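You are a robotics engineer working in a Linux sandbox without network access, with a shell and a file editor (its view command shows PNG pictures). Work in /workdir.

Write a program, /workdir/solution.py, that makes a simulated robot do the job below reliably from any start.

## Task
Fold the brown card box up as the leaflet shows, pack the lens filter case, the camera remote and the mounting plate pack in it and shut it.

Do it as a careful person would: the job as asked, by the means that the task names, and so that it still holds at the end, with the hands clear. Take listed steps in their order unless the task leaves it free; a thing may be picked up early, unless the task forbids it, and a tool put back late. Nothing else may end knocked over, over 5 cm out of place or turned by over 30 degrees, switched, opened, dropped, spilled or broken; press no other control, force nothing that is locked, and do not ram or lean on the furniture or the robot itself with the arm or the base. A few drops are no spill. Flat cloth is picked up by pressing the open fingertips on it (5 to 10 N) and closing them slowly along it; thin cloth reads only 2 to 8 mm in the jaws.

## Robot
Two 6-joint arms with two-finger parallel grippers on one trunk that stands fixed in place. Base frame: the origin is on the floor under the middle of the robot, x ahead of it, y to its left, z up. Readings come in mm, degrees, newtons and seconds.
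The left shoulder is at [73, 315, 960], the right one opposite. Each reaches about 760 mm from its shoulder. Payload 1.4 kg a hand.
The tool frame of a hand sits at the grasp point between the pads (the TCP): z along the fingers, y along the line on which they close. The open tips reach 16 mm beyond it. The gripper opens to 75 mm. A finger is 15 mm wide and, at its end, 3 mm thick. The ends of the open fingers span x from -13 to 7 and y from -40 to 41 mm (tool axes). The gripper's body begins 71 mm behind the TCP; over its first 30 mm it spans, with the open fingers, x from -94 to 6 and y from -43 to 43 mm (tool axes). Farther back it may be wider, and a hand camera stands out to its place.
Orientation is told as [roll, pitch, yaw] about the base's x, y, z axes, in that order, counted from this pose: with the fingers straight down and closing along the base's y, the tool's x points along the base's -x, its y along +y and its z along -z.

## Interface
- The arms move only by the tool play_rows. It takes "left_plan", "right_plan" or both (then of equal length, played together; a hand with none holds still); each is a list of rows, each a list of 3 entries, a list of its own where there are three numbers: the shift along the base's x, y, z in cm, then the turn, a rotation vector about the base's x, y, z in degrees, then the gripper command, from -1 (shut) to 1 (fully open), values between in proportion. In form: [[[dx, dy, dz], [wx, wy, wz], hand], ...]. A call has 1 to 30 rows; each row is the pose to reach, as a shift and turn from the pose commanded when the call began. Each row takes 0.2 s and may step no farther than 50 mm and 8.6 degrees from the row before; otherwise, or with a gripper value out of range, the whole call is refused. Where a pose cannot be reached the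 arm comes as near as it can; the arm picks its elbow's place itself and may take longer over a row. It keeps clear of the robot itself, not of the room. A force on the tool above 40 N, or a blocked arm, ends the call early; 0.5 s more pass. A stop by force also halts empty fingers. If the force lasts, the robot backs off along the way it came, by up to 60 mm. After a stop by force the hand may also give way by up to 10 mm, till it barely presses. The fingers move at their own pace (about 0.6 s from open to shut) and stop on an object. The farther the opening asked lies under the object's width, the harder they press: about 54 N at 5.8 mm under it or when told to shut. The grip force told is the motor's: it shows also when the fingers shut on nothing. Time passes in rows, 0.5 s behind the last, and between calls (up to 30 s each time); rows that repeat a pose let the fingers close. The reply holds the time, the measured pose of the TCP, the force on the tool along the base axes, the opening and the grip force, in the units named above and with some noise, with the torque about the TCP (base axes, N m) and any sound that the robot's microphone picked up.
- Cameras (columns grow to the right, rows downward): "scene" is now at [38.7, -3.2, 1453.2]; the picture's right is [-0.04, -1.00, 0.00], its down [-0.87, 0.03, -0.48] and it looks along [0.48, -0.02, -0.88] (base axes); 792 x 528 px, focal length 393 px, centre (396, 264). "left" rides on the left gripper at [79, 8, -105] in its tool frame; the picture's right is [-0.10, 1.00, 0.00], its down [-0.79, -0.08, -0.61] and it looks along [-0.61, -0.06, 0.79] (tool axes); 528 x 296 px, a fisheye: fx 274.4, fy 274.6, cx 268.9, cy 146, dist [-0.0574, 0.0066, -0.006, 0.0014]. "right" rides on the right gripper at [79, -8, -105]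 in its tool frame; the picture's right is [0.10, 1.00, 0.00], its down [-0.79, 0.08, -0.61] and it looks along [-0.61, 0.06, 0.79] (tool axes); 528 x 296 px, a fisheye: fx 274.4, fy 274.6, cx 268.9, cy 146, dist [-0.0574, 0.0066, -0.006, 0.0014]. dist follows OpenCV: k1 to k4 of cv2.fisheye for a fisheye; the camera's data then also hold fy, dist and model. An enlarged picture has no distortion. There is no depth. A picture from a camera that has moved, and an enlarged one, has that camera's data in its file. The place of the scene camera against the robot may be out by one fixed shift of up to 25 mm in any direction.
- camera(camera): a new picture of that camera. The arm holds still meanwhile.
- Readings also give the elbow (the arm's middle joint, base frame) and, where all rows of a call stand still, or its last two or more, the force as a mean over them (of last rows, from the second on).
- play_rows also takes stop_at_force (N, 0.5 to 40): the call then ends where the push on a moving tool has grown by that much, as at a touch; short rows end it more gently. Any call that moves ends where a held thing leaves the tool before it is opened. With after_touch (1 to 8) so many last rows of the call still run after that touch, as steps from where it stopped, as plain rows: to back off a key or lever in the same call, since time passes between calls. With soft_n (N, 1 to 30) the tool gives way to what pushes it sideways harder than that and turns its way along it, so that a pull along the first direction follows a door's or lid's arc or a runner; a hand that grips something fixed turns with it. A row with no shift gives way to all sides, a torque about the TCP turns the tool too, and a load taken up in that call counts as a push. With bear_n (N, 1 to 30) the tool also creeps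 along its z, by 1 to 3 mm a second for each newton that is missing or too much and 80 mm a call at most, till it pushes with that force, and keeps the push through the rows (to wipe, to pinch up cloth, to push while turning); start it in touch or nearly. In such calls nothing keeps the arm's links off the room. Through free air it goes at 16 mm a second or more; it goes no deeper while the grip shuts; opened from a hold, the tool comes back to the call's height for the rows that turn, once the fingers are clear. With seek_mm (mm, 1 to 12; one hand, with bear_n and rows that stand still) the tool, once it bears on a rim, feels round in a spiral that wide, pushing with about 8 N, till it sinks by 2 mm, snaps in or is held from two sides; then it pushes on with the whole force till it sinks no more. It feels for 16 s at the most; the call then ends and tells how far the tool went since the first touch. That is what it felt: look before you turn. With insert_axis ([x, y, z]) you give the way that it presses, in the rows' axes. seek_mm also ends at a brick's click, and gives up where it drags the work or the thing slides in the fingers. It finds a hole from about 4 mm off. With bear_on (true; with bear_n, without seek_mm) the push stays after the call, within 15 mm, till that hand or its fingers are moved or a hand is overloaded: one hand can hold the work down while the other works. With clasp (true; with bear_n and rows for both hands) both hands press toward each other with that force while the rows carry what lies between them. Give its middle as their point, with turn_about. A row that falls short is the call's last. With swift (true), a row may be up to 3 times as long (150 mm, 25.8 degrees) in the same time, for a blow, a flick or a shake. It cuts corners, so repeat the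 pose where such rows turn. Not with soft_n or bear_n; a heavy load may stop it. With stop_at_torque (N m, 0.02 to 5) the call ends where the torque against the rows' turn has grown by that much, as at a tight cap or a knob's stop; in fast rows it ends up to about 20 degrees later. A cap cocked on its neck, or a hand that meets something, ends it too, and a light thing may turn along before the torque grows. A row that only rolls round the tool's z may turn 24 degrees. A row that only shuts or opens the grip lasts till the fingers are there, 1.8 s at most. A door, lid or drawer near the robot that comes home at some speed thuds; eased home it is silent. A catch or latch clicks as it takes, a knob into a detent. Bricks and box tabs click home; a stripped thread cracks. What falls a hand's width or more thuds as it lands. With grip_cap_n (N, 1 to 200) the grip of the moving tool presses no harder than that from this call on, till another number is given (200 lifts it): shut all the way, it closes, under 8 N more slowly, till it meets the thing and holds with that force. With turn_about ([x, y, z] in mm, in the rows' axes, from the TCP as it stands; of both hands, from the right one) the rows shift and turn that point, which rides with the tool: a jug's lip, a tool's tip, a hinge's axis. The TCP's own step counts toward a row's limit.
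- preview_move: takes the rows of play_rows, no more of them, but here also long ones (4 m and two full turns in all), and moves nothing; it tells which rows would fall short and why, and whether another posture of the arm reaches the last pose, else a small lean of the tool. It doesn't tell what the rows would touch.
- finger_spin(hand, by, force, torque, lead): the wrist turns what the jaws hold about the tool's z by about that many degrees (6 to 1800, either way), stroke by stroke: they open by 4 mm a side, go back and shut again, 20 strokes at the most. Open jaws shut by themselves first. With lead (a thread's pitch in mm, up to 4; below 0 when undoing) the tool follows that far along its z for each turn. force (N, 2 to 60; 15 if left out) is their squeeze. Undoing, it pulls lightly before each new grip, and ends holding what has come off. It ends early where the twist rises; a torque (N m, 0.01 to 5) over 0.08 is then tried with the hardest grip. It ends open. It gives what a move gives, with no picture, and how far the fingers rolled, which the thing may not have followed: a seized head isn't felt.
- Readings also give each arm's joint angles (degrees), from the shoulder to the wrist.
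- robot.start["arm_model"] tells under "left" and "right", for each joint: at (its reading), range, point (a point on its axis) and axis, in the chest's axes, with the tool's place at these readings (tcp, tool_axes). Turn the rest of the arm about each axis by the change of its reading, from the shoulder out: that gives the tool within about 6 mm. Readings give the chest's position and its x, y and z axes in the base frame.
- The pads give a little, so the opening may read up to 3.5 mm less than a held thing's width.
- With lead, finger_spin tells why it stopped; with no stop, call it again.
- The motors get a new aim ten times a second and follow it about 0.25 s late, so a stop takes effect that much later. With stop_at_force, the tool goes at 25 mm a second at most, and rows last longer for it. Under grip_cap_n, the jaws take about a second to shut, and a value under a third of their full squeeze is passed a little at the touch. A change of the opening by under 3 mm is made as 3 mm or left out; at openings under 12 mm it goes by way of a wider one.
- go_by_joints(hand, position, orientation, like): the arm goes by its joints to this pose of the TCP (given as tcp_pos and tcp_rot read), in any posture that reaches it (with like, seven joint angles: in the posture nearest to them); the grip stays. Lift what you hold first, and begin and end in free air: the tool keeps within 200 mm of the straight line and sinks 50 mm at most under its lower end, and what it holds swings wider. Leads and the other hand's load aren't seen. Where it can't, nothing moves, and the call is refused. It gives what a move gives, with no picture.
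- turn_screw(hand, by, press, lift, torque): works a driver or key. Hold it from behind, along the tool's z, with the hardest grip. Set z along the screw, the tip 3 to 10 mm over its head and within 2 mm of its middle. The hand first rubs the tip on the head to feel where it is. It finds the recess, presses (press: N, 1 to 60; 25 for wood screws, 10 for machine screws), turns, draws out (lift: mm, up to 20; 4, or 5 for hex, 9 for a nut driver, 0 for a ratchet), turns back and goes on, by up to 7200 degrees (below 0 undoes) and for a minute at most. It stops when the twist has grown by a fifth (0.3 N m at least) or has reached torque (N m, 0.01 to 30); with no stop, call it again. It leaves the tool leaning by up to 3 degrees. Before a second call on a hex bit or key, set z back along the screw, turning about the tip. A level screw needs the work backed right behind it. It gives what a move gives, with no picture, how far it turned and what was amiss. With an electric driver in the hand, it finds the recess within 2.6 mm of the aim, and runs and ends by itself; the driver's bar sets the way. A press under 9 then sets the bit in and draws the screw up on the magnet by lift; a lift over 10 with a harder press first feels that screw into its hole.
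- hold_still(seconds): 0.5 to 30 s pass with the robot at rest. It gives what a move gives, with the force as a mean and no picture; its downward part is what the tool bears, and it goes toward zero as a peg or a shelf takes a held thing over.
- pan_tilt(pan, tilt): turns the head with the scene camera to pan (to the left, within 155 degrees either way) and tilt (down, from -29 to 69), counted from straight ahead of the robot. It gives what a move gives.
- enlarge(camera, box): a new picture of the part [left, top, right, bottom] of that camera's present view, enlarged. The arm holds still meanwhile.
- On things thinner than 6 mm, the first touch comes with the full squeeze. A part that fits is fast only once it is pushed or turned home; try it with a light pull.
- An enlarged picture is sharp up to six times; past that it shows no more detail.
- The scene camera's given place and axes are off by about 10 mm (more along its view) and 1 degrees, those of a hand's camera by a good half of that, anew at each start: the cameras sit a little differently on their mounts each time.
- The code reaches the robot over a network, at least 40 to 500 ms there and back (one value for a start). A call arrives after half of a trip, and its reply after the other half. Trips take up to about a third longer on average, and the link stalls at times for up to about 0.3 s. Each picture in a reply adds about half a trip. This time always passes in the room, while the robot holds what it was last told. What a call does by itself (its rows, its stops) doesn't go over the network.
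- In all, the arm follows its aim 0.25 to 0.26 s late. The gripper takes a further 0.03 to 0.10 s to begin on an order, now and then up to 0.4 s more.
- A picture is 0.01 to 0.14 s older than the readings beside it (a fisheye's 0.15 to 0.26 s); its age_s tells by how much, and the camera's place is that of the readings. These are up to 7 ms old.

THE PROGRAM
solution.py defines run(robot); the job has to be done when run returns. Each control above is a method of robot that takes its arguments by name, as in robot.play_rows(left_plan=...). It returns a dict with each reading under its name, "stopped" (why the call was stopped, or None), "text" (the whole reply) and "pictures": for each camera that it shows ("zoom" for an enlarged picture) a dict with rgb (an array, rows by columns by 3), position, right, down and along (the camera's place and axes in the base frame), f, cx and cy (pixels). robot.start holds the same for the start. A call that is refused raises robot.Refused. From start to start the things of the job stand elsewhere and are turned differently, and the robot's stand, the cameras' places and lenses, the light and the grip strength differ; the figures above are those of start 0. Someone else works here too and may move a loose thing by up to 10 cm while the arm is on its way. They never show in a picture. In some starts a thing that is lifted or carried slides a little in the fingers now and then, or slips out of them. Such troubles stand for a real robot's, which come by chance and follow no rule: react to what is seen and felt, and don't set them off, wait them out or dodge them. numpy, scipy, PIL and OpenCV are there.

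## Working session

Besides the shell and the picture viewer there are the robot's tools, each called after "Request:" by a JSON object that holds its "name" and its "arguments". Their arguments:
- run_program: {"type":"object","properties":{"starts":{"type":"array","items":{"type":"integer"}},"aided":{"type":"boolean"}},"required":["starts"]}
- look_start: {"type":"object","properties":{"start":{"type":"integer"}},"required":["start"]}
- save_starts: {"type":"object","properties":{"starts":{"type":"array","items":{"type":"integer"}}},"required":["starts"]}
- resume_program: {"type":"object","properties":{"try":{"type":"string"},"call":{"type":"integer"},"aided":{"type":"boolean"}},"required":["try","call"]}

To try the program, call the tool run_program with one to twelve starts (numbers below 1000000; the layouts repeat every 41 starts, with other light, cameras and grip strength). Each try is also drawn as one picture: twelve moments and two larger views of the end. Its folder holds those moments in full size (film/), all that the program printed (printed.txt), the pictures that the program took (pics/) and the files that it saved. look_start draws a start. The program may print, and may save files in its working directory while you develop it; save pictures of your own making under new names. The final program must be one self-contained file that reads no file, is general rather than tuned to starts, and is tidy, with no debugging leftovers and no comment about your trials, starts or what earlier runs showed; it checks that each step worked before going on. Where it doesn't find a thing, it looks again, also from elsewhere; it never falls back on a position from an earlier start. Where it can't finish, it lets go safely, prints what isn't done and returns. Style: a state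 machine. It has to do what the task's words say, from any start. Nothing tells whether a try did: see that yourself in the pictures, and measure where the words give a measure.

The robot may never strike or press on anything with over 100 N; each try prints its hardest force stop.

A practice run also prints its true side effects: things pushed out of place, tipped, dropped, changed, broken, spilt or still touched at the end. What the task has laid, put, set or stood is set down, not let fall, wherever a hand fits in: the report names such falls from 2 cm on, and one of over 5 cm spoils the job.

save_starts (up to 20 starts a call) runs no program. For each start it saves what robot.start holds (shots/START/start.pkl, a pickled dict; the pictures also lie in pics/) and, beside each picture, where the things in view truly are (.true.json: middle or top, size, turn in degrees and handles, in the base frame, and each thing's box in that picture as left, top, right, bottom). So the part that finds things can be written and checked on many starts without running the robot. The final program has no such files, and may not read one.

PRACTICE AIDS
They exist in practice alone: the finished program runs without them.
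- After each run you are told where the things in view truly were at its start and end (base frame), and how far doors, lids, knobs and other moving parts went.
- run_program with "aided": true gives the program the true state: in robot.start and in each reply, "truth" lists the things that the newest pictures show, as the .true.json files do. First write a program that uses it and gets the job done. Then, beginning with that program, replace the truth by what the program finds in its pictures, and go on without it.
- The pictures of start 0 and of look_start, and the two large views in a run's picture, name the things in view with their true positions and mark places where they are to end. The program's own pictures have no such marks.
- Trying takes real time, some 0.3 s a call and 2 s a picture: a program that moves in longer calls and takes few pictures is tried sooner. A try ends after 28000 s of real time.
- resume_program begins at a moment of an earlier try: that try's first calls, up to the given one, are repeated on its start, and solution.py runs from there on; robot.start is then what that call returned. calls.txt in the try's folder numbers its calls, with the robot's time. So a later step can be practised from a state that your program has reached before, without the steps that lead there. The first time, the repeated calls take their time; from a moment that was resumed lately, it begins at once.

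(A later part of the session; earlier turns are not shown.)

```bash
cd /workdir && cat src/f_job.py
```

```text
# ---------------------------------------------------------------------------------------------
# The job
# ---------------------------------------------------------------------------------------------

STARTED = 13
PRY_OFFSETS = (0, 0, 0, -4, 4, -8, 8)
IN_BOX = {"lens filter case": (40, -16), "camera remote": (-28, 30), "mounting plate pack": (-38, -24)}
ROOM_IN_BOX = vec(-82, -84), vec(82, 76)


def work_places(edge):
    """Where the arms can do each part of the job, on a table whose near edge is at this x."""
    return {
        "near": Place(max(395, edge + 182), 140, 10),
        "far": Place(np.clip(edge + 180, 370, 410), 140, 10),
        "tray": Place(np.clip(edge + 180, 390, 410), 140, 10),
        "near wing": Place(max(450, edge + 215), 50, -13),
        "lid": Place(np.clip(edge + 125, 450, 460), 50, -13),
        "back": Place(np.clip(edge + 100, 420, 435), 130, 0),
        "right hand": Place(np.clip(edge + 80, 400, 425), 10, 0),
    }


class Job:
    """A state machine: each state looks, acts on what it sees and names the state that follows."""

    def __init__(self, robot):
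        self.rig = Rig(robot)
        self.hands = Hands(self.rig)
        self.eyes = Eyes(self.rig)
        self.box = None
        self.places = {}
        self.unconfirmed = {}
        self.state = "survey"
        self.states = {
            "survey": (self.survey, "find the blank"),
            "sides": (self.fold_sides, "fold the sides up"),
            "ears": (self.fold_ears, "turn the ears in"),
            "front": (self.fold_front, "roll the front wall in"),
            "lid panels": (self.fold_lid_panels, "fold the lid's wings and flap"),
            "back": (self.fold_back, "raise the back wall"),
            "pack": (self.pack, "pack the things"),
            "shut": (self.shut, "shut the box"),
        }

    def run(self):
        try:
            while self.state != "done":
                self.state = self.states[self.state][0]()
            print("The box is folded, packed and shut.")
        except (Stuck, self.rig.robot.Refused) as trouble:
            self.let_go()
            names = list(self.states)
            left = [self.states[name][1] for name in names[names.index(self.state):]]
            print(f"Stopped: {trouble}. Not done: {'; '.join(left)}.")

    def let_go(self):
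        try:
            for hand in HANDS:
                if length(self.rig.position(hand) - PARKED[hand].position) > 30:
                    self.rig.move(**{hand: [self.rig.measured(hand, min(75, self.rig.width(hand) + 15))]}, rest=2)
                    self.rig.lift(hand, 80)
            self.rig.park()
        except self.rig.robot.Refused:
            pass

    def look(self, place=None, **expected):
        """See the box anew. Angles that the last move should have changed are given as ranges."""
        self.rig.park()
        self.box = self.eyes.box(self.box, place, expected)
        return self.box

    def survey(self):
        self.rig.park()
        self.box = self.eyes.survey()
        self.places = work_places(self.eyes.table_edge)
        return "sides"

    def bring(self, goal, tolerance=(15, 5)):
        """Move the box to a place on the table, after taking loose things out of its way."""
        self.clear_way(goal)
        for _ in range(4):
            if self.box.place.near(goal, *tolerance):
                return
            if max(self.box.angles["near"], self.box.angles["far"]) > 60:
                self.hands.carry(self.box, goal)
            else:
                self.hands.drag(self.box.place, goal, self.eyes.table_edge)
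            self.look(goal)
        if not self.box.place.near(goal, 30, 10):
            raise Stuck("the box does not slide to its place")

    def swept(self, *places):
        return np.concatenate([self.box.changed(place).corners() for place in (self.box.place,) + places])

    def within_walls(self, item):
        return abs(self.box.place.local(item.origin)[:2]).max() < HALF

    def clear_way(self, goal):
        for _ in range(8):
            items = self.eyes.items()
            blocking = [name for name, item in items.items() if not self.within_walls(item)
                        and outside(item_corners(name, item), self.swept(goal)).min() < 22]
            if not blocking:
                return
            self.set_aside(blocking[0], items)
        raise Stuck("a thing stays in the box's way")

    def obstacles(self, name, items):
        """A function that tells how deep points of a hand would reach into things other than this one."""
        solids = [item_corners(other, item) for other, item in items.items() if other != name] + list(self.box.solids())

        def depth(points):
            far_out = (points[..., 2] > TABLE + 30) & (points[..., 0] > self.eyes.table_edge + 250)
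            result = np.where(far_out & (self.eyes.room_at(points) < 10), 5.0, 0.0)
            for solid in solids:
                low = points[..., 2] < solid[:, 2].max() + 5
                if low.any():
                    result[low] = np.maximum(result[low], 6 - outside(points[low], solid))
            return np.minimum(result, 12)
        return depth

    def take(self, plane, name, item):
        """Pick a thing up if the hand's camera finds it in place, or if the head has twice seen it there."""
        self.hands.reach_for(plane, name)
        seen = self.eyes.item(name, item, plane.hand)
        if seen and length(seen.origin - item.origin) < 15 and abs(wrap(seen.yaw - item.yaw, 90)) < 12:
            plane.origin = seen.origin
        elif length(self.unconfirmed.get(name, 0) - item.origin) > 5:
            self.unconfirmed[name] = item.origin
            self.rig.lift(plane.hand, 40)
            return False
        return self.hands.pick(plane, name)

    def set_aside(self, name, items):
        """Move a thing to a free spot beside the work, within easy reach."""
        item = self.eyes.item(name, items[name]) or items[name]
        leans = (0, 10, -10, 20, -20, 30, 38, 44)
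        plane, cost = self.hands.grips(name, item, self.obstacles(name, items), leans, (0, 12, -12, 24, -24))[0]
        if cost > IN_REACH + 6:
            self.hands.rake(name, item, self.free_way(name, items, plane.hand))
        elif self.take(plane, name, item):
            self.hands.put(plane, self.free_spot(name, items, plane), name, 30)
        self.look()

    def crowding(self, name, items, spots, places):
        """By how much spots for a thing lack room from the box at some places, from other things and from edges."""
        short = np.maximum(0, 85 - outside(spots, self.swept(*places))) + np.maximum(0, 65 - self.eyes.room_at(spots))
        for other, item in items.items():
            if other != name:
                short += np.maximum(0, 105 - length(spots - item.origin))
        return short

    def free_way(self, name, items, hand):
        """A shift that brings a thing nearer to a shoulder and keeps it clear of the rest."""
        start = items[name].origin
        turns = np.arange(-50, 51, 10)
        shifts = 110 * turn(2, turns) @ unit((SHOULDER[hand] - start) * (1, 1, 0))
        crowding = sum(self.crowding(name, items, start + share * shifts, ()) for share in (0.5, 1))
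        return easiest(shifts, crowding + 0.5 * abs(turns))[0]

    def free_spot(self, name, items, plane):
        """The plane in which to set a held thing down, square to the arm and out of the box's way."""
        spots = grid(np.arange(270, 600, 15), np.arange(-600, 601, 15), [TABLE])
        spots = spots[abs(length((spots - SHOULDER[plane.hand])[:, :2]) - 370) < 130]
        first = {"sides": 0, "ears": 2, "front": 2, "lid panels": 3}.get(self.state, 5)
        crowding = self.crowding(name, items, spots, list(self.places.values())[first:6])
        targets = [Plane(self.rig, plane.hand, spot, np.cross(UP, unit((spot - SHOULDER[plane.hand]) * (1, 1, 0))), side, plane.lean)
                   for spot in spots for side in (1, -1)]
        tips, axes = map(np.array, zip(*(target.keys(((0, 2, 0), (0, 85, 0))) for target in targets)))
        too_near = np.maximum(0, 225 - (tips[:, :1] + HAND_BODY @ np.swapaxes(axes[:, 0], 1, 2))[..., 0].min(axis=1))
        costs = np.repeat(crowding + 0.02 * length(spots - plane.origin), 2) + strain(plane.hand, tips, axes) + too_near
        return easiest(targets, costs)[0]

    def stand_up(self, name, hand, start, finish, least):
        """Pry a panel off the table at one place, and fold it at another until it rests upright."""
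        offsets, missed = iter(PRY_OFFSETS * 2), False
        for _ in range(10):
            angle = self.box.angles[name]
            if angle >= least:
                return
            if angle < STARTED + 12 * missed:
                self.bring(start)
                self.hands.pry(self.box, name, hand, self.eyes.table_edge, next(offsets))
                self.look(**{name: (0, 45)})
                missed = False
            else:
                self.clear_way(finish)
                missed = not self.hands.fold_over(self.box, name, hand, finish)
                self.look(None if missed else finish, **{name: (0, 100)})
        if self.box.angles[name] < least - 5:
            raise Stuck(f"the {name} panel does not stay up")

    def fold_sides(self):
        places = self.places
        if self.box.place.x < 400:
            self.stand_up("far", "left", places["far"], places["far"], 74)
        self.stand_up("near", "left", places["near"], places["tray"], 74)
        self.stand_up("far", "left", places["far"], places["tray"], 74)
        return "ears"

    def fold_ears(self):
        for _ in range(4):
            ears = [name for name in EARS if self.box.angles[name] < 72]
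            if not ears:
                return "front"
            self.bring(self.places["tray"])
            hold = self.hands.hold("right", self.box.place, 0, -305, 10, lean=(0, -25))
            for name in ears:
                self.hands.turn_ear(self.box, name)
            self.hands.unhold(hold)
            self.look(**dict.fromkeys(ears, (0, 110)), near=(60, 100), far=(60, 100))
        raise Stuck("an ear does not stay in")

    def fold_front(self):
        offsets, missed, silent = iter(PRY_OFFSETS * 2), False, 0
        for _ in range(12):
            self.bring(self.places["tray"], (20, 6))
            angles = self.box.angles
            if angles["front"] > 28:
                clicked = self.hands.roll_front(self.box)
                if clicked:
                    self.box = self.box.changed(front=90, top=83, inner=97, near=90, far=90)
                    self.look()
                else:
                    self.look(front=(20, 92), top=(0, 90), inner=(0, 100), near=(60, 92), far=(60, 92))
                silent += not clicked
                if self.box.angles["front"] > 82 and (clicked or silent > 2):
                    return "lid panels"
            elif angles["inner"] + angles["top"] < STARTED + 12 * missed:
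                self.hands.pry(self.box, "inner", "left", self.eyes.table_edge, next(offsets))
                self.look(inner=(0, 45))
                missed = False
            else:
                missed = not self.hands.lift_front(self.box)
                self.look(front=(0, 70), inner=(0, 70))
        raise Stuck("the front wall's tabs do not click in")

    def crease_wing(self, name, least):
        """A wing only goes into the box if it rests at a right angle or more."""
        for peak in (158, 163, 168):
            if self.box.angles[name] >= least:
                return
            self.bring(self.places["lid"], (25, 7))
            self.hands.flatten(self.box, name, "right", peak)
            self.look(**{name: (60, 110)})

    def fold_lid_panels(self):
        places = self.places
        for name, start in (("near wing", places["near wing"]), ("far wing", places["lid"])):
            self.stand_up(name, "right", start, places["lid"], 65)
            self.crease_wing(name, 90)
        self.stand_up("flap", "right", places["lid"], places["lid"], 73)
        for name in ("near wing", "far wing"):
            self.crease_wing(name, 88)
        return "back"

    def fold_back(self):
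        self.bring(self.places["back"])
        for _ in range(3):
            self.hands.raise_back(self.box)
            self.look(back=(0, 60), lid=(0, 30))
            if self.box.angles["back"] + self.box.angles["lid"] > 33:
                return "pack"
        raise Stuck("the back wall does not rise")

    def pack(self):
        for _ in range(16):
            items = self.eyes.items()
            loose = [name for name, item in items.items() if not self.within_walls(item)]
            if loose:
                self.pack_one(min(loose, key=lambda name: -items[name].y), items)
            elif not self.box.place.near(self.places["back"], 20, 6):
                self.bring(self.places["back"])
            elif not any(self.clear_of_walls(name, item) for name, item in items.items()):
                return "shut"
        raise Stuck("a thing does not get into the box")

    def clear_of_walls(self, name, item):
        """Slide a packed thing inward if it lies where a wing or the flap has to go, and tell whether it did."""
        corners = self.box.place.local(item_corners(name, self.eyes.item(name, item) or item))[:, :2]
        excess = corners - np.clip(corners, *ROOM_IN_BOX)
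        if not excess.any():
            return False
        shift = -excess.sum(axis=0) / 4
        self.hands.rake(name, item, self.box.place.vector(*(shift + 10 * unit(shift))))
        self.look()
        return True

    def way_in(self, name, items, place):
        """The cost of packing a thing into the box at a place, and the planes in which to take it and set it down."""
        options = []
        for plane, cost in self.hands.grips(name, items[name], self.obstacles(name, items), (10, 20, 25)):
            target = Plane(self.rig, plane.hand, place.point(*IN_BOX[name], CARD), place.vector(0, 1), 1, plane.lean)
            options.append((max(cost, strain(plane.hand, *target.keys(((0, 0, 0), (0, 85, 0))))), plane, target))
        return min(options, key=lambda option: option[0])

    def pack_one(self, name, items):
        item = items[name] = self.eyes.item(name, items[name]) or items[name]
        cost, plane, target = self.way_in(name, items, self.box.place)
        if cost > IN_REACH:
            for place in (self.places["back"], self.places["right hand"]):
                if self.way_in(name, items, place)[0] < IN_REACH - 5 and not self.box.place.near(place, 15, 5):
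                    return self.bring(place)
            return self.set_aside(name, items)
        if self.take(plane, name, item):
            beyond_lid = self.box.place.local(item.origin)[1] < -HALF
            height = self.box.corners()[:, 2].max() - TABLE + 30 if beyond_lid else 85
            self.hands.put(plane, target, name, height)
            target.go(self.hands.aloft(target, target, 0, height + 15).raised(0, self.rig.width(plane.hand)))
        self.look()

    def shut(self):
        self.hands.shut_lid(self.box)
        self.look(back=(20, 92), lid=(0, 96), flap=(40, 104))
        angles = self.box.angles
        if angles["back"] > 78 and angles["back"] + angles["lid"] > 174:
            return "done"
        raise Stuck("the lid is not shut")


def run(robot):
    Job(robot).run()
```

```bash
cd /workdir && tools/mk dev/check.py && echo ok; ls runs | tail -3
```

```text
ok
076_start14
076_start5
076_start8
```

Request:
{"name": "run_program", "arguments": {"starts": [0,5,6,8], "aided": true}}

```text
start 0: the program ran to its end; ended at 1009 s after 632 calls; force stops 2, the hardest at 40 N; side effects: none; picture: runs/077_start0/film.png
truly, at the start (base frame, mm): brown card box middle [519.0, 156.0, 741.0], turned -172.0 degrees; lens filter case middle [445.0, 439.0, 748.0], turned -167.0 degrees; brown card box inside top [519.0, 154.0, 743.0], turned -172.0 degrees; camera remote middle [647.0, 448.0, 748.0], turned 176.0 degrees; mounting plate pack middle [424.0, -384.0, 748.0], turned 142.0 degrees; brown card box right back ear middle [416.0, 22.0, 741.0], turned to 0.0 degrees (shut 90.0, open 0.0); brown card box right side middle [399.0, 139.0, 741.0], turned to -0.0 degrees (shut 90.0, open 0.0); brown card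 box right lid wing middle [444.0, -98.0, 741.0], turned to 0.0 degrees (shut 90.0, open 0.0); brown card box back wall middle [536.0, 36.0, 741.0], turned to -0.0 degrees (shut 90.0, open 0.0); brown card box right front ear middle [382.0, 255.0, 741.0], turned to -0.0 degrees (shut 90.0, open 0.0); brown card box lid middle [552.0, -79.0, 741.0], turned to 0.0 degrees (shut 90.0, open 0.0); brown card box lid flap middle [568.0, -189.0, 741.0], turned to 0.0 degrees (shut 90.0, open 0.0); brown card box inner wall middle [492.0, 341.0, 741.0], turned to -0.0 degrees (shut 90.0, open 0.0); brown card box front wall middle [501.0, 276.0, 741.0], turned to -0.0 degrees (shut 90.0, open 0.0); brown card box wall top middle [497.0, 309.0, 741.0], turned to -0.0 degrees (shut 90.0, open 0.0); brown card box left back ear middle [655.0, 57.0, 741.0], turned to 0.0 degrees (shut 90.0, open 0.0)
truly, at the end (base frame, mm): brown card box middle [425.0, 134.0, 741.0], turned 179.0 degrees; camera remote middle [394.0, 166.0, 751.0], turned 89.0 degrees; brown card box wall top middle [426.0, 222.0, 801.0], turned to 80.0 degrees (shut 90.0, open 0.0); brown card box front wall middle [426.0, 225.0, 771.0], turned to 89.6 degrees (shut 90.0, open 0.0); brown card box lid flap middle [426.0, 214.0, 778.0], turned to 88.3 degrees (shut 90.0, open 0.0); brown card box inner wall middle [426.0, 218.0, 773.0], turned to 99.2 degrees (shut 90.0, open 0.0); brown card box right lid wing middle [339.0, 132.0, 779.0], turned to 92.4 degrees (shut 90.0, open 0.0); brown card box right side middle [333.0, 135.0, 771.0], turned to 89.5 degrees (shut 90.0, open 0.0); brown card box lid middle [425.0, 127.0, 802.0], turned to 91.4 degrees (shut 90.0, open 0.0)
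truly, parts that move: brown card box right back ear turns from 90 (shut) to 0 (open) degrees: 0 at the start, -1.7 to 150.5 on the way, 89.5 at the end; brown card box right side turns from 90 (shut) to 0 (open) degrees: -0 at the start, -0 to 135.7 on the way, 89.5 at the end; brown card box right lid wing turns from 90 (shut) to 0 (open) degrees: 0 at the start, 0 to 156.5 on the way, 92.4 at the end; brown card box back wall turns from 90 (shut) to 0 (open) degrees: -0 at the start, -0.9 to 90.4 on the way, 87.8 at the end; brown card box right front ear turns from 90 (shut) to 0 (open) degrees: -0 at the start, -1.7 to 150.2 on the way, 89.6 at the end; brown card box lid turns from 90 (shut) to 0 (open) degrees: 0 at the start, -1.2 to 92 on the way, 91.4 at the end; brown card box lid flap turns from 90 (shut) to 0 (open) degrees: 0 at the start, 0 to 137 on the way, 88.3 at the end; brown card box inner wall turns from 90 (shut) to 0 (open) degrees: -0 at the start, -0.2 to 124.2 on the way, 99.2 at the end
The box is folded, packed and shut.

start 5: the program ran to its end; ended at 878 s after 600 calls; force stops 1, the hardest at 40 N; side effects: none; picture: runs/077_start5/film.png
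truly, at the start (base frame, mm): brown card box middle [410.0, 126.0, 741.0], turned 149.0 degrees; lens filter case middle [436.0, 457.0, 748.0], turned -75.0 degrees; brown card box inside top [409.0, 124.0, 743.0], turned 149.0 degrees; camera remote middle [343.0, 431.0, 748.0], turned -5.0 degrees; mounting plate pack middle [397.0, -493.0, 748.0], turned 132.0 degrees; brown card box lid middle [289.0, -78.0, 741.0], turned to 0.0 degrees (shut 90.0, open 0.0); brown card box right lid wing middle [193.0, -26.0, 741.0], turned to 0.0 degrees (shut 90.0, open 0.0); brown card box back wall middle [348.0, 21.0, 741.0], turned to -0.0 degrees (shut 90.0, open 0.0); brown card box right back ear middle [246.0, 86.0, 741.0], turned to 0.0 degrees (shut 90.0, open 0.0); brown card box left lid wing middle [382.0, -138.0, 741.0], turned to 0.0 degrees (shut 90.0, open 0.0); brown card box lid flap middle [233.0, -174.0, 741.0], turned to 0.0 degrees (shut 90.0, open 0.0); brown card box left back ear middle [454.0, -37.0, 741.0], turned to 0.0 degrees (shut 90.0, open 0.0); brown card box right side middle [306.0, 188.0, 741.0], turned to 0.0 degrees (shut 90.0, open 0.0); brown card box right front ear middle [366.0, 289.0, 741.0], turned to -0.0 degrees (shut 90.0, open 0.0); brown card box left side middle [514.0, 64.0, 741.0], turned to -0.0 degrees (shut 90.0, open 0.0); brown card box front wall middle [472.0, 230.0, 741.0], turned to -0.0 degrees (shut 90.0, open 0.0)
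truly, at the end (base frame, mm): brown card box middle [431.0, 132.0, 741.0], turned 178.0 degrees; camera remote middle [404.0, 169.0, 751.0], turned -94.0 degrees; brown card box wall top middle [434.0, 220.0, 801.0], turned to 78.1 degrees (shut 90.0, open 0.0); brown card box front wall middle [435.0, 224.0, 771.0], turned to 89.6 degrees (shut 90.0, open 0.0); brown card box inner wall middle [434.0, 216.0, 773.0], turned to 101.1 degrees (shut 90.0, open 0.0); brown card box lid flap middle [434.0, 212.0, 777.0], turned to 88.0 degrees (shut 90.0, open 0.0); brown card box right side middle [339.0, 135.0, 771.0], turned to 89.5 degrees (shut 90.0, open 0.0); brown card box right lid wing middle [345.0, 132.0, 778.0], turned to 91.9 degrees (shut 90.0, open 0.0); brown card box lid middle [431.0, 125.0, 801.0], turned to 91.8 degrees (shut 90.0, open 0.0)
truly, parts that move: brown card box lid turns from 90 (shut) to 0 (open) degrees: 0 at the start, -1.3 to 91.9 on the way, 91.8 at the end; brown card box right lid wing turns from 90 (shut) to 0 (open) degrees: 0 at the start, 0 to 156.3 on the way, 91.9 at the end; brown card box back wall turns from 90 (shut) to 0 (open) degrees: -0 at the start, -1.1 to 90.4 on the way, 87.8 at the end; brown card box right back ear turns from 90 (shut) to 0 (open) degrees: 0 at the start, -1.4 to 149.6 on the way, 89.5 at the end; brown card box left lid wing turns from 90 (shut) to 0 (open) degrees: 0 at the start, 0 to 154.9 on the way, 91.6 at the end; brown card box lid flap turns from 90 (shut) to 0 (open) degrees: 0 at the start, 0 to 136.6 on the way, 88 at the end; brown card box left back ear turns from 90 (shut) to 0 (open) degrees: 0 at the start, -5.3 to 147.8 on the way, 89.5 at the end; brown card box right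 side turns from 90 (shut) to 0 (open) degrees: 0 at the start, 0 to 135.4 on the way, 89.5 at the end
The box is folded, packed and shut.

start 6: the program ran to its end; ended at 1211 s after 769 calls; force stops 0; side effects: none; picture: runs/077_start6/film.png
truly, at the start (base frame, mm): brown card box middle [336.0, 125.0, 741.0], turned 177.0 degrees; lens filter case middle [558.0, 462.0, 748.0], turned -160.0 degrees; brown card box inside top [336.0, 124.0, 743.0], turned 177.0 degrees; camera remote middle [575.0, 281.0, 748.0], turned -9.0 degrees; mounting plate pack middle [239.0, -440.0, 748.0], turned 27.0 degrees; brown card box back wall middle [330.0, 4.0, 741.0], turned to -0.0 degrees (shut 90.0, open 0.0); brown card box lid middle [324.0, -112.0, 741.0], turned to 0.0 degrees (shut 90.0, open 0.0); brown card box right lid wing middle [213.0, -110.0, 741.0], turned to 0.0 degrees (shut 90.0, open 0.0); brown card box right back ear middle [209.0, 14.0, 741.0], turned to 0.0 degrees (shut 90.0, open 0.0); brown card box wall top middle [344.0, 279.0, 741.0], turned to -0.0 degrees (shut 90.0, open 0.0); brown card box inner wall middle [345.0, 312.0, 741.0], turned to -0.0 degrees (shut 90.0, open 0.0); brown card box front wall middle [342.0, 246.0, 741.0], turned to -0.0 degrees (shut 90.0, open 0.0); brown card box right front ear middle [221.0, 249.0, 741.0], turned to -0.0 degrees (shut 90.0, open 0.0); brown card box left lid wing middle [433.0, -121.0, 741.0], turned to 0.0 degrees (shut 90.0, open 0.0); brown card box lid flap middle [318.0, -223.0, 741.0], turned to 0.0 degrees (shut 90.0, open 0.0); brown card box left back ear middle [451.0, 2.0, 741.0], turned to 0.0 degrees (shut 90.0, open 0.0)
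truly, at the end (base frame, mm): brown card box middle [427.0, 139.0, 741.0], turned 180.0 degrees; lens filter case middle [463.0, 126.0, 751.0], turned 177.0 degrees; brown card box inside top [427.0, 137.0, 743.0], turned 180.0 degrees; camera remote middle [411.0, 172.0, 758.0], turned -90.0 degrees; mounting plate pack middle [239.0, -440.0, 748.0], turned 27.0 degrees; brown card box wall top middle [427.0, 227.0, 801.0], turned to 89.3 degrees (shut 90.0, open 0.0); brown card box front wall middle [427.0, 231.0, 771.0], turned to 89.5 degrees (shut 90.0, open 0.0); brown card box inner wall middle [427.0, 223.0, 771.0], turned to 90.0 degrees (shut 90.0, open 0.0); brown card box lid flap middle [427.0, -110.0, 917.0], turned to 80.7 degrees (shut 90.0, open 0.0); brown card box right side middle [335.0, 139.0, 771.0], turned to 89.5 degrees (shut 90.0, open 0.0); brown card box left front ear middle [490.0, 227.0, 771.0], turned to 89.6 degrees (shut 90.0, open 0.0)
truly, parts that move: brown card box back wall turns from 90 (shut) to 0 (open) degrees: -0 at the start, -0.6 to 34.6 on the way, 34.6 at the end; brown card box lid turns from 90 (shut) to 0 (open) degrees: 0 at the start, -1.2 to 28.7 on the way, 10.2 at the end; brown card box right lid wing turns from 90 (shut) to 0 (open) degrees: 0 at the start, 0 to 156.8 on the way, 92.5 at the end; brown card box right back ear turns from 90 (shut) to 0 (open) degrees: 0 at the start, -2.6 to 148.3 on the way, 87 at the end; brown card box wall top turns from 90 (shut) to 0 (open) degrees: -0 at the start, -0.2 to 90.5 on the way, 89.3 at the end; brown card box inner wall turns from 90 (shut) to 0 (open) degrees: -0 at the start, -0.6 to 121.2 on the way, 90 at the end; brown card box front wall turns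 from 90 (shut) to 0 (open) degrees: -0 at the start, -0.2 to 91.2 on the way, 89.5 at the end; brown card box right front ear turns from 90 (shut) to 0 (open) degrees: -0 at the start, -2.5 to 150.5 on the way, 89.6 at the end
Stopped: a thing does not get into the box. Not done: pack the things; shut the box.

start 8: the program ran to its end; ended at 1092 s after 645 calls; force stops 0; side effects: none; picture: runs/077_start8/film.png
truly, at the start (base frame, mm): brown card box middle [361.0, -64.0, 741.0], turned 15.0 degrees; lens filter case middle [334.0, 415.0, 748.0], turned -42.0 degrees; brown card box inside top [361.0, -63.0, 743.0], turned 15.0 degrees; camera remote middle [454.0, 312.0, 748.0], turned 98.0 degrees; mounting plate pack middle [373.0, -547.0, 748.0], turned -151.0 degrees; brown card box lid middle [301.0, 165.0, 741.0], turned to 0.0 degrees (shut 90.0, open 0.0); brown card box right lid wing middle [406.0, 197.0, 741.0], turned to 0.0 degrees (shut 90.0, open 0.0); brown card box left side middle [244.0, -95.0, 741.0], turned to 0.0 degrees (shut 90.0, open 0.0); brown card box front wall middle [392.0, -182.0, 741.0], turned to -0.0 degrees (shut 90.0, open 0.0); brown card box lid flap middle [272.0, 273.0, 741.0], turned to 0.0 degrees (shut 90.0, open 0.0); brown card box left front ear middle [274.0, -209.0, 741.0], turned to -0.0 degrees (shut 90.0, open 0.0); brown card box back wall middle [330.0, 53.0, 741.0], turned to -0.0 degrees (shut 90.0, open 0.0); brown card box wall top middle [401.0, -213.0, 741.0], turned to -0.0 degrees (shut 90.0, open 0.0); brown card box right back ear middle [448.0, 80.0, 741.0], turned to 0.0 degrees (shut 90.0, open 0.0); brown card box left back ear middle [214.0, 19.0, 741.0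], turned to 0.0 degrees (shut 90.0, open 0.0); brown card box left lid wing middle [193.0, 141.0, 741.0], turned to 0.0 degrees (shut 90.0, open 0.0)
truly, at the end (base frame, mm): brown card box middle [423.0, -136.0, 741.0], turned 0.0 degrees; lens filter case middle [456.0, -118.0, 751.0], turned -92.0 degrees; brown card box wall top middle [422.0, -225.0, 801.0], turned to 86.0 degrees (shut 90.0, open 0.0); brown card box front wall middle [422.0, -228.0, 771.0], turned to 89.5 degrees (shut 90.0, open 0.0); brown card box inner wall middle [422.0, -221.0, 772.0], turned to 93.3 degrees (shut 90.0, open 0.0); brown card box lid flap middle [422.0, -216.0, 777.0], turned to 88.2 degrees (shut 90.0, open 0.0); brown card box left side middle [331.0, -136.0, 771.0], turned to 89.5 degrees (shut 90.0, open 0.0); brown card box left lid wing middle [337.0, -133.0, 778.0], turned to 93.3 degrees (shut 90.0, open 0.0); brown card box lid middle [423.0, -129.0, 801.0], turned to 91.6 degrees (shut 90.0, open 0.0)
truly, parts that move: brown card box lid turns from 90 (shut) to 0 (open) degrees: 0 at the start, -1.2 to 91.9 on the way, 91.6 at the end; brown card box right lid wing turns from 90 (shut) to 0 (open) degrees: 0 at the start, 0 to 153.5 on the way, 90.9 at the end; brown card box left side turns from 90 (shut) to 0 (open) degrees: 0 at the start, 0 to 134.6 on the way, 89.5 at the end; brown card box front wall turns from 90 (shut) to 0 (open) degrees: -0 at the start, -0.2 to 90.6 on the way, 89.5 at the end; brown card box lid flap turns from 90 (shut) to 0 (open) degrees: 0 at the start, 0 to 137.4 on the way, 88.2 at the end; brown card box left front ear turns from 90 (shut) to 0 (open) degrees: -0 at the start, -0.5 to 151.2 on the way, 89.6 at the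 end; brown card box back wall turns from 90 (shut) to 0 (open) degrees: -0 at the start, -0.9 to 90.4 on the way, 87.8 at the end; brown card box wall top turns from 90 (shut) to 0 (open) degrees: -0 at the start, -0.3 to 89.1 on the way, 86 at the end
The box is folded, packed and shut.
```

```bash
cd /workdir; tools/L 0; tools/L 6
```

```text
runs/077_start0
    122 items case (436,440,18) 
    122 items remote (638,454,177) 
    122 items pack (429,-380,145) 
survey 122 (515,160,9)  edge 300.0 sign 1 colours [0.49000000953674316, -0.47999998927116394]
   left 18 18 [  1.1  -0.3   1.4  -0.5  -1.   -2.5  -0.3  -0.   -1.1  -1.3  -0.2  -0.1   9.    1.7 -10.1   0.3  -0.   -0.1]
   right 18 18 [ 1.  -0.2  0.8 -2.  -0.6 -1.7 -0.2 -0.2 -1.  -1.1 -0.2  0.  -4.8  1.6 -0.3  0.6 -0.4 -0.1]
   true (519,156,8) 
    123 items case (436,439,20) | true (435,441,-166) z0 tilt0
123 drag (515,160,9) (482,140,10) 300.0
    135 (484,143,10) 
135 pry near left 300.0 0 [0 1 30 c14]
    151 (484,143,10) n=12
152 pry near left 300.0 0 [0 1 30 c14]
    166 (480,142,10) n=20
167 fold_over near left (410,140,10) -> True [55 -1 -20 c15]
    178 (414,141,11) n=79
179 pry far left 300.0 0 [-55 -1 0 c25]
    197 (408,137,12) f=11
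198 pry far left 300.0 0 [-55 -1 0 c23]
    217 (403,135,13) f=20
  ! 227 go fold_over left hand out of reach, row 14 (row 14: joint 4 at its end (1 is at the shoulder); short by 12.0 mm and 0.0 degrees)
218 fold_over far left (410,140,10) -> True [-55 -1 0 c12]
    229 (410,136,10) f=81
233 turn_ear near front ear
241 turn_ear far front ear
249 turn_ear far back ear
257 turn_ear near back ear
    269 (406,142,11) nf=90 ff=92 fb=86 nb=86
    270 items case (436,439,20) | true (435,441,-166) z0 tilt0
  ! 282 go pry stopped in row 2 (left hand): the force on the tool passed its limit at 40 N (the readings are from after the stop)
270 pry inner left 300.0 0 [-0 -1 0 c9]
    285 (406,138,11) c3=2
    286 items case (436,439,20) | true (435,441,-166) z0 tilt0
286 pry inner left 300.0 0 [-0 -1 0 c9]
    302 (406,136,11) f=80 c3=6
303 pry inner left 300.0 0 [-0 -1 0 c9]
    318 (406,136,11) f=78 c3=15
    319 items case (436,439,20) | true (435,441,-166) z0 tilt0
319 lift_front -> True
    335 (407,132,11) c1=44 c3=48
  ! 350 go seat_tabs stopped in row 1 (left hand): the force on the tool passed its limit at 40 N (the readings are from after the stop)
  ! 356 go seat_tabs heard: click, click
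  ! 358 unhold roll_front right hand out of reach, row 12 (row 12: the arm can't take that pose from this posture; short by 18.0 mm and 0.0 degrees)
336 roll_front -> True
    361 (405,133,11) 
    362 items case (436,439,20) | true (435,441,-166) z0 tilt0
362 carry (515,50,-13) [35 -1 -30 c85]
    370 (515,50,-13) 
370 pry near wing right 300.0 0 [-0 -1 20 c12]
    388 (506,51,-14) nw=20
393 pick mounting plate pack -> True
397 put mounting plate pack 30 -> True
    406 (506,51,-14) 
    407 items pack (376,-403,67) | true (378,-406,72) z0 tilt0
407 fold_over near wing right (450,50,-13) -> True [-25 1 -20 c14]
    418 (456,51,-14) nw=79
    419 items pack (376,-403,66) | true (378,-406,72) z0 tilt0
419 flatten near wing right 158 [-0 -1 10 c11]
    429 (456,51,-14) nw=92
    430 items pack (377,-403,67) | true (378,-406,72) z0 tilt0
430 pry far wing right 300.0 0 [12 1 0 c21]
    448 (454,54,-16) fw=15
    449 items pack (376,-403,67) | true (378,-406,72) z0 tilt0
449 fold_over far wing right (450,50,-13) -> True [25 1 0 c10]
    460 (448,53,-13) fw=81
    461 items case (436,439,20) | true (435,441,-166) z0 tilt0
461 flatten far wing right 158 [0 1 -10 c15]
    471 (447,53,-13) fw=92
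    472 items pack (376,-403,66) | true (378,-406,72) z0 tilt0
472 pry flap right 300.0 0 [25 1 0 c9]
    487 (449,58,-14) fl=17
    488 items pack (376,-403,67) | true (378,-406,72) z0 tilt0
488 fold_over flap right (450,50,-13) -> True [25 1 10 c11]
    499 (456,57,-13) fl=80
500 carry (420,130,0) [35 -1 -30 c92]
    508 (419,129,0) 
508 raise_back
    528 (422,133,-1) c4=32 c5=14 | true c1:90 POS [0.3 2.7] 0.2
    529 items pack (376,-403,67) | true (378,-406,72) z0 tilt0
534 pick camera remote -> True
538 put camera remote 30 -> True
    547 (422,133,-1)  | true c1:90 POS [0.4 2.8] 0.2
    548 items remote (547,420,102) 
    548 items pack (376,-403,66) | true (378,-406,72) z0 tilt0
552 pick lens filter case -> True
556 put lens filter case 85 -> True
    566 (422,133,-1)  | true c1:90 POS [0.4 2.7] 0.2
    567 items case (460,119,177) 
    567 items pack (376,-403,67) | true (378,-406,72) z0 tilt0
571 pick camera remote -> True
575 put camera remote 85 -> True
    585 (422,133,-1)  | true c1:90 POS [0.4 2.6] 0.2
    586 items remote (392,164,89) 
    586 items pack (376,-403,66) | true (378,-406,72) z0 tilt0
590 pick mounting plate pack -> True
594 put mounting plate pack 226.5 -> True
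    604 (422,133,-1)  | true c1:90 POS [0.4 2.8] 0.2
    605 items case (460,120,176) | true (456,118,175) z3 tilt0
    605 items pack (384,106,87) | true (377,105,91) z3 tilt0
    607 zoom remote (394,164,91) | true (390,163,89) z3 tilt0
    608 zoom pack (388,107,90) | true (377,105,91) z3 tilt0
608 shut_lid
    632 (421,139,0) fl=57 c4=85 c5=96 | true c1:90 fl:88 c5:91 POS [0.2 2.7] 0.0
end 632 clock 1008.6 (425,134,-1) n=90 f=90 nf=90 ff=90 fb=90 nb=90 c1=90 c2=80 c3=99 nw=92 fw=92 fl=88 c4=88 c5=91 case [ 36.2 -12.4] z3 t0 remote [-31.6  31.5] z3 t0 pack [-43.6 -25.8] z3 t0
runs/077_start6
    122 items case (565,450,21) 
    122 items remote (576,271,349) 
    122 items pack (230,-443,30) 
survey 122 (334,120,-4)  edge 177.0 sign 1 colours [0.550000011920929, -0.17000000178813934]
   left 18 18 [-1.9 -0.6  1.1 -2.   2.  -0.8 -0.4 -0.1 -0.7 -1.4 -0.9 -0.1  5.   0.9 -2.4 -0.5 -0.2 -0.1]
   right 18 18 [-0.4  0.2  0.6  0.6 -0.5 -1.1 -0.6 -0.5 -1.3 -1.6 -0.5 -0.1 -9.9 -3.7  9.9  0.2 -0.3  0.1]
   true (336,125,-3) 
    123 items case (563,451,26) | true (561,453,-161) z0 tilt0
123 drag (334,120,-4) (370,140,10) 177.0
    136 (363,137,3) n=2
136 drag (363,137,3) (370,140,10) 177.0
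    149 (361,136,4) 
149 drag (361,136,4) (370,140,10) 177.0
    159 (364,137,5) 
159 drag (364,137,5) (370,140,10) 177.0
    169 (366,138,6) 
169 pry far left 177.0 0 [-55 -1 -10 c20]
    187 (363,137,6) f=16
188 fold_over far left (370,140,10) -> True [-28 -1 0 c11]
    199 (368,137,10) f=78 ff=2
200 carry (395,140,10) [35 -1 -30 c350]
    208 (385,137,8) n=2 f=70 nf=2
208 pry near left 177.0 0 [0 1 10 c10]
    223 (383,137,9) n=6 nf=5 | true n:11 f:73 nf:0
224 pry near left 177.0 0 [0 1 10 c10]
    240 (382,137,9) n=16 | true n:20 f:73 nf:0
    241 items case (561,452,115) | true (561,453,-161) z0 tilt0
241 fold_over near left (390,140,10) -> True [55 -1 -20 c16]
    252 (383,141,11) n=80 nf=0 | true f:73
253 fold_over far left (390,140,10) -> True [-55 -1 0 c11]
    264 (394,141,10) f=78
    265 items case (562,453,114) | true (561,453,-161) z0 tilt0
268 turn_ear near front ear
276 turn_ear far front ear
284 turn_ear far back ear
292 turn_ear near back ear
    304 (382,145,11) n=81 nf=86 ff=87 fb=84 nb=86
305 pry inner left 177.0 0 [-0 -1 0 c8]
    320 (383,142,12) f=75 c3=8
    321 items case (561,452,115) | true (561,453,-161) z0 tilt0
321 pry inner left 177.0 0 [-0 -1 0 c8]
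    336 (383,138,12) c3=19 | true f:78
  ! 346 go lift_front the left forearm leant on something, up to 4 N
  ! 347 lift_front g the left forearm leant on something, up to 6 N
337 lift_front -> True
    353 (384,136,11) c1=41 c3=48 | true f:78 c3:44
    354 items case (563,453,114) | true (561,453,-161) z0 tilt0
  ! 370 go seat_tabs heard: click, click
354 roll_front -> True
    379 (385,136,12) f=88 | true nf:90
    380 items case (563,453,114) | true (561,453,-161) z0 tilt0
380 carry (450,50,-13) [35 -1 -30 c89]
    388 (452,47,-13) fl=2 | true nf:90
388 pry near wing right 177.0 0 [-0 -1 0 c11]
    404 (451,47,-13) nw=14 | true nf:90
405 fold_over near wing right (450,50,-13) -> True [-25 1 -20 c14]
    416 (455,53,-13) nw=80 | true nf:90
    417 items case (563,453,25) | true (561,453,-161) z0 tilt0
417 flatten near wing right 158 [-0 -1 10 c11]
    427 (455,54,-13) nw=94 | true nf:90
    428 items case (561,452,115) | true (561,453,-161) z0 tilt0
428 pry far wing right 177.0 0 [25 1 0 c21]
    446 (455,54,-13) fw=14 | true nf:90
    447 items case (561,453,115) | true (561,453,-161) z0 tilt0
447 fold_over far wing right (450,50,-13) -> False [25 1 0 c10]
    455 (447,57,-16) fw=12 | true nf:90 fw:9
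    456 items case (562,453,114) | true (561,453,-161) z0 tilt0
456 pry far wing right 177.0 0 [25 1 -10 c18]
    474 (448,56,-15) fw=28 | true nf:90 fw:20
475 fold_over far wing right (450,50,-13) -> True [25 1 0 c10]
    486 (452,50,-12) fw=78 | true nf:90 fw:81
487 flatten far wing right 158 [0 1 -10 c16]
    497 (451,51,-12) fw=88 | true nf:90 fw:91
498 flatten far wing right 163 [0 1 -10 c16]
    508 (450,51,-12) fw=94 | true nf:90
509 pry flap right 177.0 0 [25 1 0 c9]
    524 (449,49,-12) fl=16 | true nf:90
    525 items case (561,453,114) | true (561,453,-161) z0 tilt0
525 fold_over flap right (450,50,-13) -> True [25 1 10 c11]
    536 (452,53,-13) fl=82 | true nf:90
537 carry (420,130,0) [35 -1 -30 c88]
    545 (422,130,-0)  | true nf:90
545 raise_back
    565 (426,133,-1) c4=32 c5=14 | true nf:90
    570 hover case (567,451,18) | true (561,453,-161) z0 tilt0
570 pick lens filter case -> True
574 put lens filter case 85 -> True
    584 (426,133,-1)  | true nf:90
    585 items case (461,121,75) | true (460,119,176) z3 tilt0
    589 hover remote (579,268,349) | true (576,272,-10) z0 tilt0
589 pick camera remote -> True
593 put camera remote 85 -> True
    602 (426,133,-1)  | true nf:90
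    604 items remote (435,144,351) | true (410,165,-91) z10 tilt29
    608 hover pack (233,-446,27) | true (229,-444,26) z0 tilt0
  ! 611 go pick right hand out of reach, row 1 (row 1: the arm would meet the robot's body; short by 6.0 mm and 0.0 degrees)
608 pick mounting plate pack -> False
    614 (426,133,-1) 
    616 items remote (435,144,351) | true (410,165,-91) z10 tilt29
  ! 619 go reach_for right hand out of reach, row 2 (row 2: the arm would meet the robot's body; short by 3.0 mm and 0.0 degrees)
    620 hover pack (232,-446,27) | true (229,-444,26) z0 tilt0
  ! 621 go pick right hand out of reach, row 1 (row 1: the arm would meet the robot's body; short by 18.0 mm and 0.0 degrees)
  ! 623 go pick right hand out of reach, row 1 (row 1: the arm would meet the robot's body; short by 9.0 mm and 0.0 degrees)
620 pick mounting plate pack -> False
    626 (426,133,-1) ff=84 | true ff:90
    628 items remote (435,144,351) | true (410,165,-91) z10 tilt29
    628 items pack (229,-442,29) 
  ! 631 go reach_for right hand out of reach, row 2 (row 2: the arm would meet the robot's body; short by 5.0 mm and 0.0 degrees)
    632 hover pack (232,-447,27) | true (229,-444,26) z0 tilt0
  ! 635 go pick right hand out of reach, row 1 (row 1: the arm would meet the robot's body; short by 6.0 mm and 0.0 degrees)
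632 pick mounting plate pack -> False
    638 (426,133,-1)  | true ff:90
    640 items remote (435,144,351) | true (410,165,-91) z10 tilt29
  ! 643 go reach_for right hand out of reach, row 2 (row 2: the arm would meet the robot's body; short by 4.0 mm and 0.0 degrees)
    644 hover pack (233,-446,27) | true (229,-444,26) z0 tilt0
  ! 647 go pick right hand out of reach, row 1 (row 1: the arm would meet the robot's body; short by 5.0 mm and 0.0 degrees)
644 pick mounting plate pack -> False
    650 (426,133,-1)  | true ff:90
    652 items remote (435,144,351) | true (410,165,-91) z10 tilt29
  ! 655 go reach_for right hand out of reach, row 2 (row 2: the arm would meet the robot's body; short by 3.0 mm and 0.0 degrees)
    656 hover pack (233,-447,28) | true (229,-444,26) z0 tilt0
  ! 659 go pick right hand out of reach, row 1 (row 1: the arm would meet the robot's body; short by 7.0 mm and 0.0 degrees)
656 pick mounting plate pack -> False
    662 (426,133,-1)  | true ff:90
    664 items case (465,121,88) | true (461,119,176) z3 tilt0
    664 items remote (435,144,351) | true (410,165,-91) z10 tilt29
    664 items pack (230,-443,27) 
  ! 667 go reach_for right hand out of reach, row 2 (row 2: the arm would meet the robot's body; short by 4.0 mm and 0.0 degrees)
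    668 hover pack (233,-447,27) | true (229,-444,26) z0 tilt0
  ! 671 go pick right hand out of reach, row 1 (row 1: the arm would meet the robot's body; short by 9.0 mm and 0.0 degrees)
668 pick mounting plate pack -> False
    674 (426,133,-1)  | true ff:90
    676 items remote (435,144,351) | true (410,165,-91) z10 tilt29
    680 hover pack (233,-446,27) | true (229,-444,26) z0 tilt0
  ! 682 go pick right hand out of reach, row 1 (row 1: the arm would meet the robot's body; short by 5.0 mm and 0.0 degrees)
680 pick mounting plate pack -> False
    685 (426,133,-1)  | true ff:90
    687 items remote (435,144,351) | true (410,165,-91) z10 tilt29
    691 hover pack (233,-446,27) | true (229,-444,26) z0 tilt0
  ! 694 go pick right hand out of reach, row 1 (row 1: the arm would meet the robot's body; short by 6.0 mm and 0.0 degrees)
691 pick mounting plate pack -> False
    697 (426,133,-1)  | true ff:90
    699 items remote (435,144,351) | true (410,165,-91) z10 tilt29
    699 items pack (230,-442,30) 
  ! 702 go reach_for right hand out of reach, row 2 (row 2: the arm would meet the robot's body; short by 3.0 mm and 0.0 degrees)
    703 hover pack (233,-447,27) | true (229,-444,26) z0 tilt0
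  ! 706 go pick right hand out of reach, row 1 (row 1: the arm would meet the robot's body; short by 7.0 mm and 0.0 degrees)
703 pick mounting plate pack -> False
    709 (426,133,-1)  | true ff:90
    711 items case (465,121,89) | true (461,119,176) z3 tilt0
    711 items remote (435,144,351) | true (410,165,-91) z10 tilt29
    715 hover pack (233,-447,27) | true (229,-444,26) z0 tilt0
  ! 718 go pick right hand out of reach, row 1 (row 1: the arm would meet the robot's body; short by 8.0 mm and 0.0 degrees)
715 pick mounting plate pack -> False
    721 (426,133,-1)  | true ff:90
    723 items remote (435,144,351) | true (410,165,-91) z10 tilt29
    723 items pack (230,-442,28) 
  ! 726 go reach_for right hand out of reach, row 2 (row 2: the arm would meet the robot's body; short by 3.0 mm and 0.0 degrees)
    727 hover pack (232,-446,27) | true (229,-444,26) z0 tilt0
  ! 730 go pick right hand out of reach, row 1 (row 1: the arm would meet the robot's body; short by 7.0 mm and 0.0 degrees)
727 pick mounting plate pack -> False
    733 (426,133,-1)  | true ff:90
    735 items remote (435,144,351) | true (410,165,-91) z10 tilt29
  ! 738 go reach_for right hand out of reach, row 2 (row 2: the arm would meet the robot's body; short by 3.0 mm and 0.0 degrees)
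    739 hover pack (233,-446,27) | true (229,-444,26) z0 tilt0
  ! 740 go pick right hand out of reach, row 1 (row 1: the arm would meet the robot's body; short by 18.0 mm and 0.0 degrees)
  ! 742 go pick right hand out of reach, row 1 (row 1: the arm would meet the robot's body; short by 6.0 mm and 0.0 degrees)
739 pick mounting plate pack -> False
    745 (426,133,-1)  | true ff:90
    747 items case (465,121,89) | true (461,119,176) z3 tilt0
    747 items remote (435,144,351) | true (410,165,-91) z10 tilt29
  ! 750 go reach_for right hand out of reach, row 2 (row 2: the arm would meet the robot's body; short by 5.0 mm and 0.0 degrees)
    751 hover pack (233,-446,26) | true (229,-444,26) z0 tilt0
  ! 752 go pick right hand out of reach, row 1 (row 1: the arm would meet the robot's body; short by 15.0 mm and 0.0 degrees)
  ! 754 go pick right hand out of reach, row 1 (row 1: the arm would meet the robot's body; short by 7.0 mm and 0.0 degrees)
751 pick mounting plate pack -> False
    757 (426,133,-1)  | true ff:90
    759 items remote (435,144,351) | true (410,165,-91) z10 tilt29
  ! 762 go reach_for right hand out of reach, row 2 (row 2: the arm would meet the robot's body; short by 3.0 mm and 0.0 degrees)
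    763 hover pack (233,-446,27) | true (229,-444,26) z0 tilt0
  ! 764 go pick right hand out of reach, row 1 (row 1: the arm would meet the robot's body; short by 19.0 mm and 0.0 degrees)
  ! 766 go pick right hand out of reach, row 1 (row 1: the arm would meet the robot's body; short by 7.0 mm and 0.0 degrees)
763 pick mounting plate pack -> False
    769 (426,133,-1)  | true ff:90
end 769 clock 1210.7 (427,139,0) n=90 f=89 nf=90 ff=90 fb=86 nb=87 c1=90 c2=89 c3=90 nw=92 fw=96 fl=81 c4=35 c5=10 case [ 36. -13.] z3 t0 remote [-16.  33.] z10 t29 pack [-188. -579.] z0 t0
```

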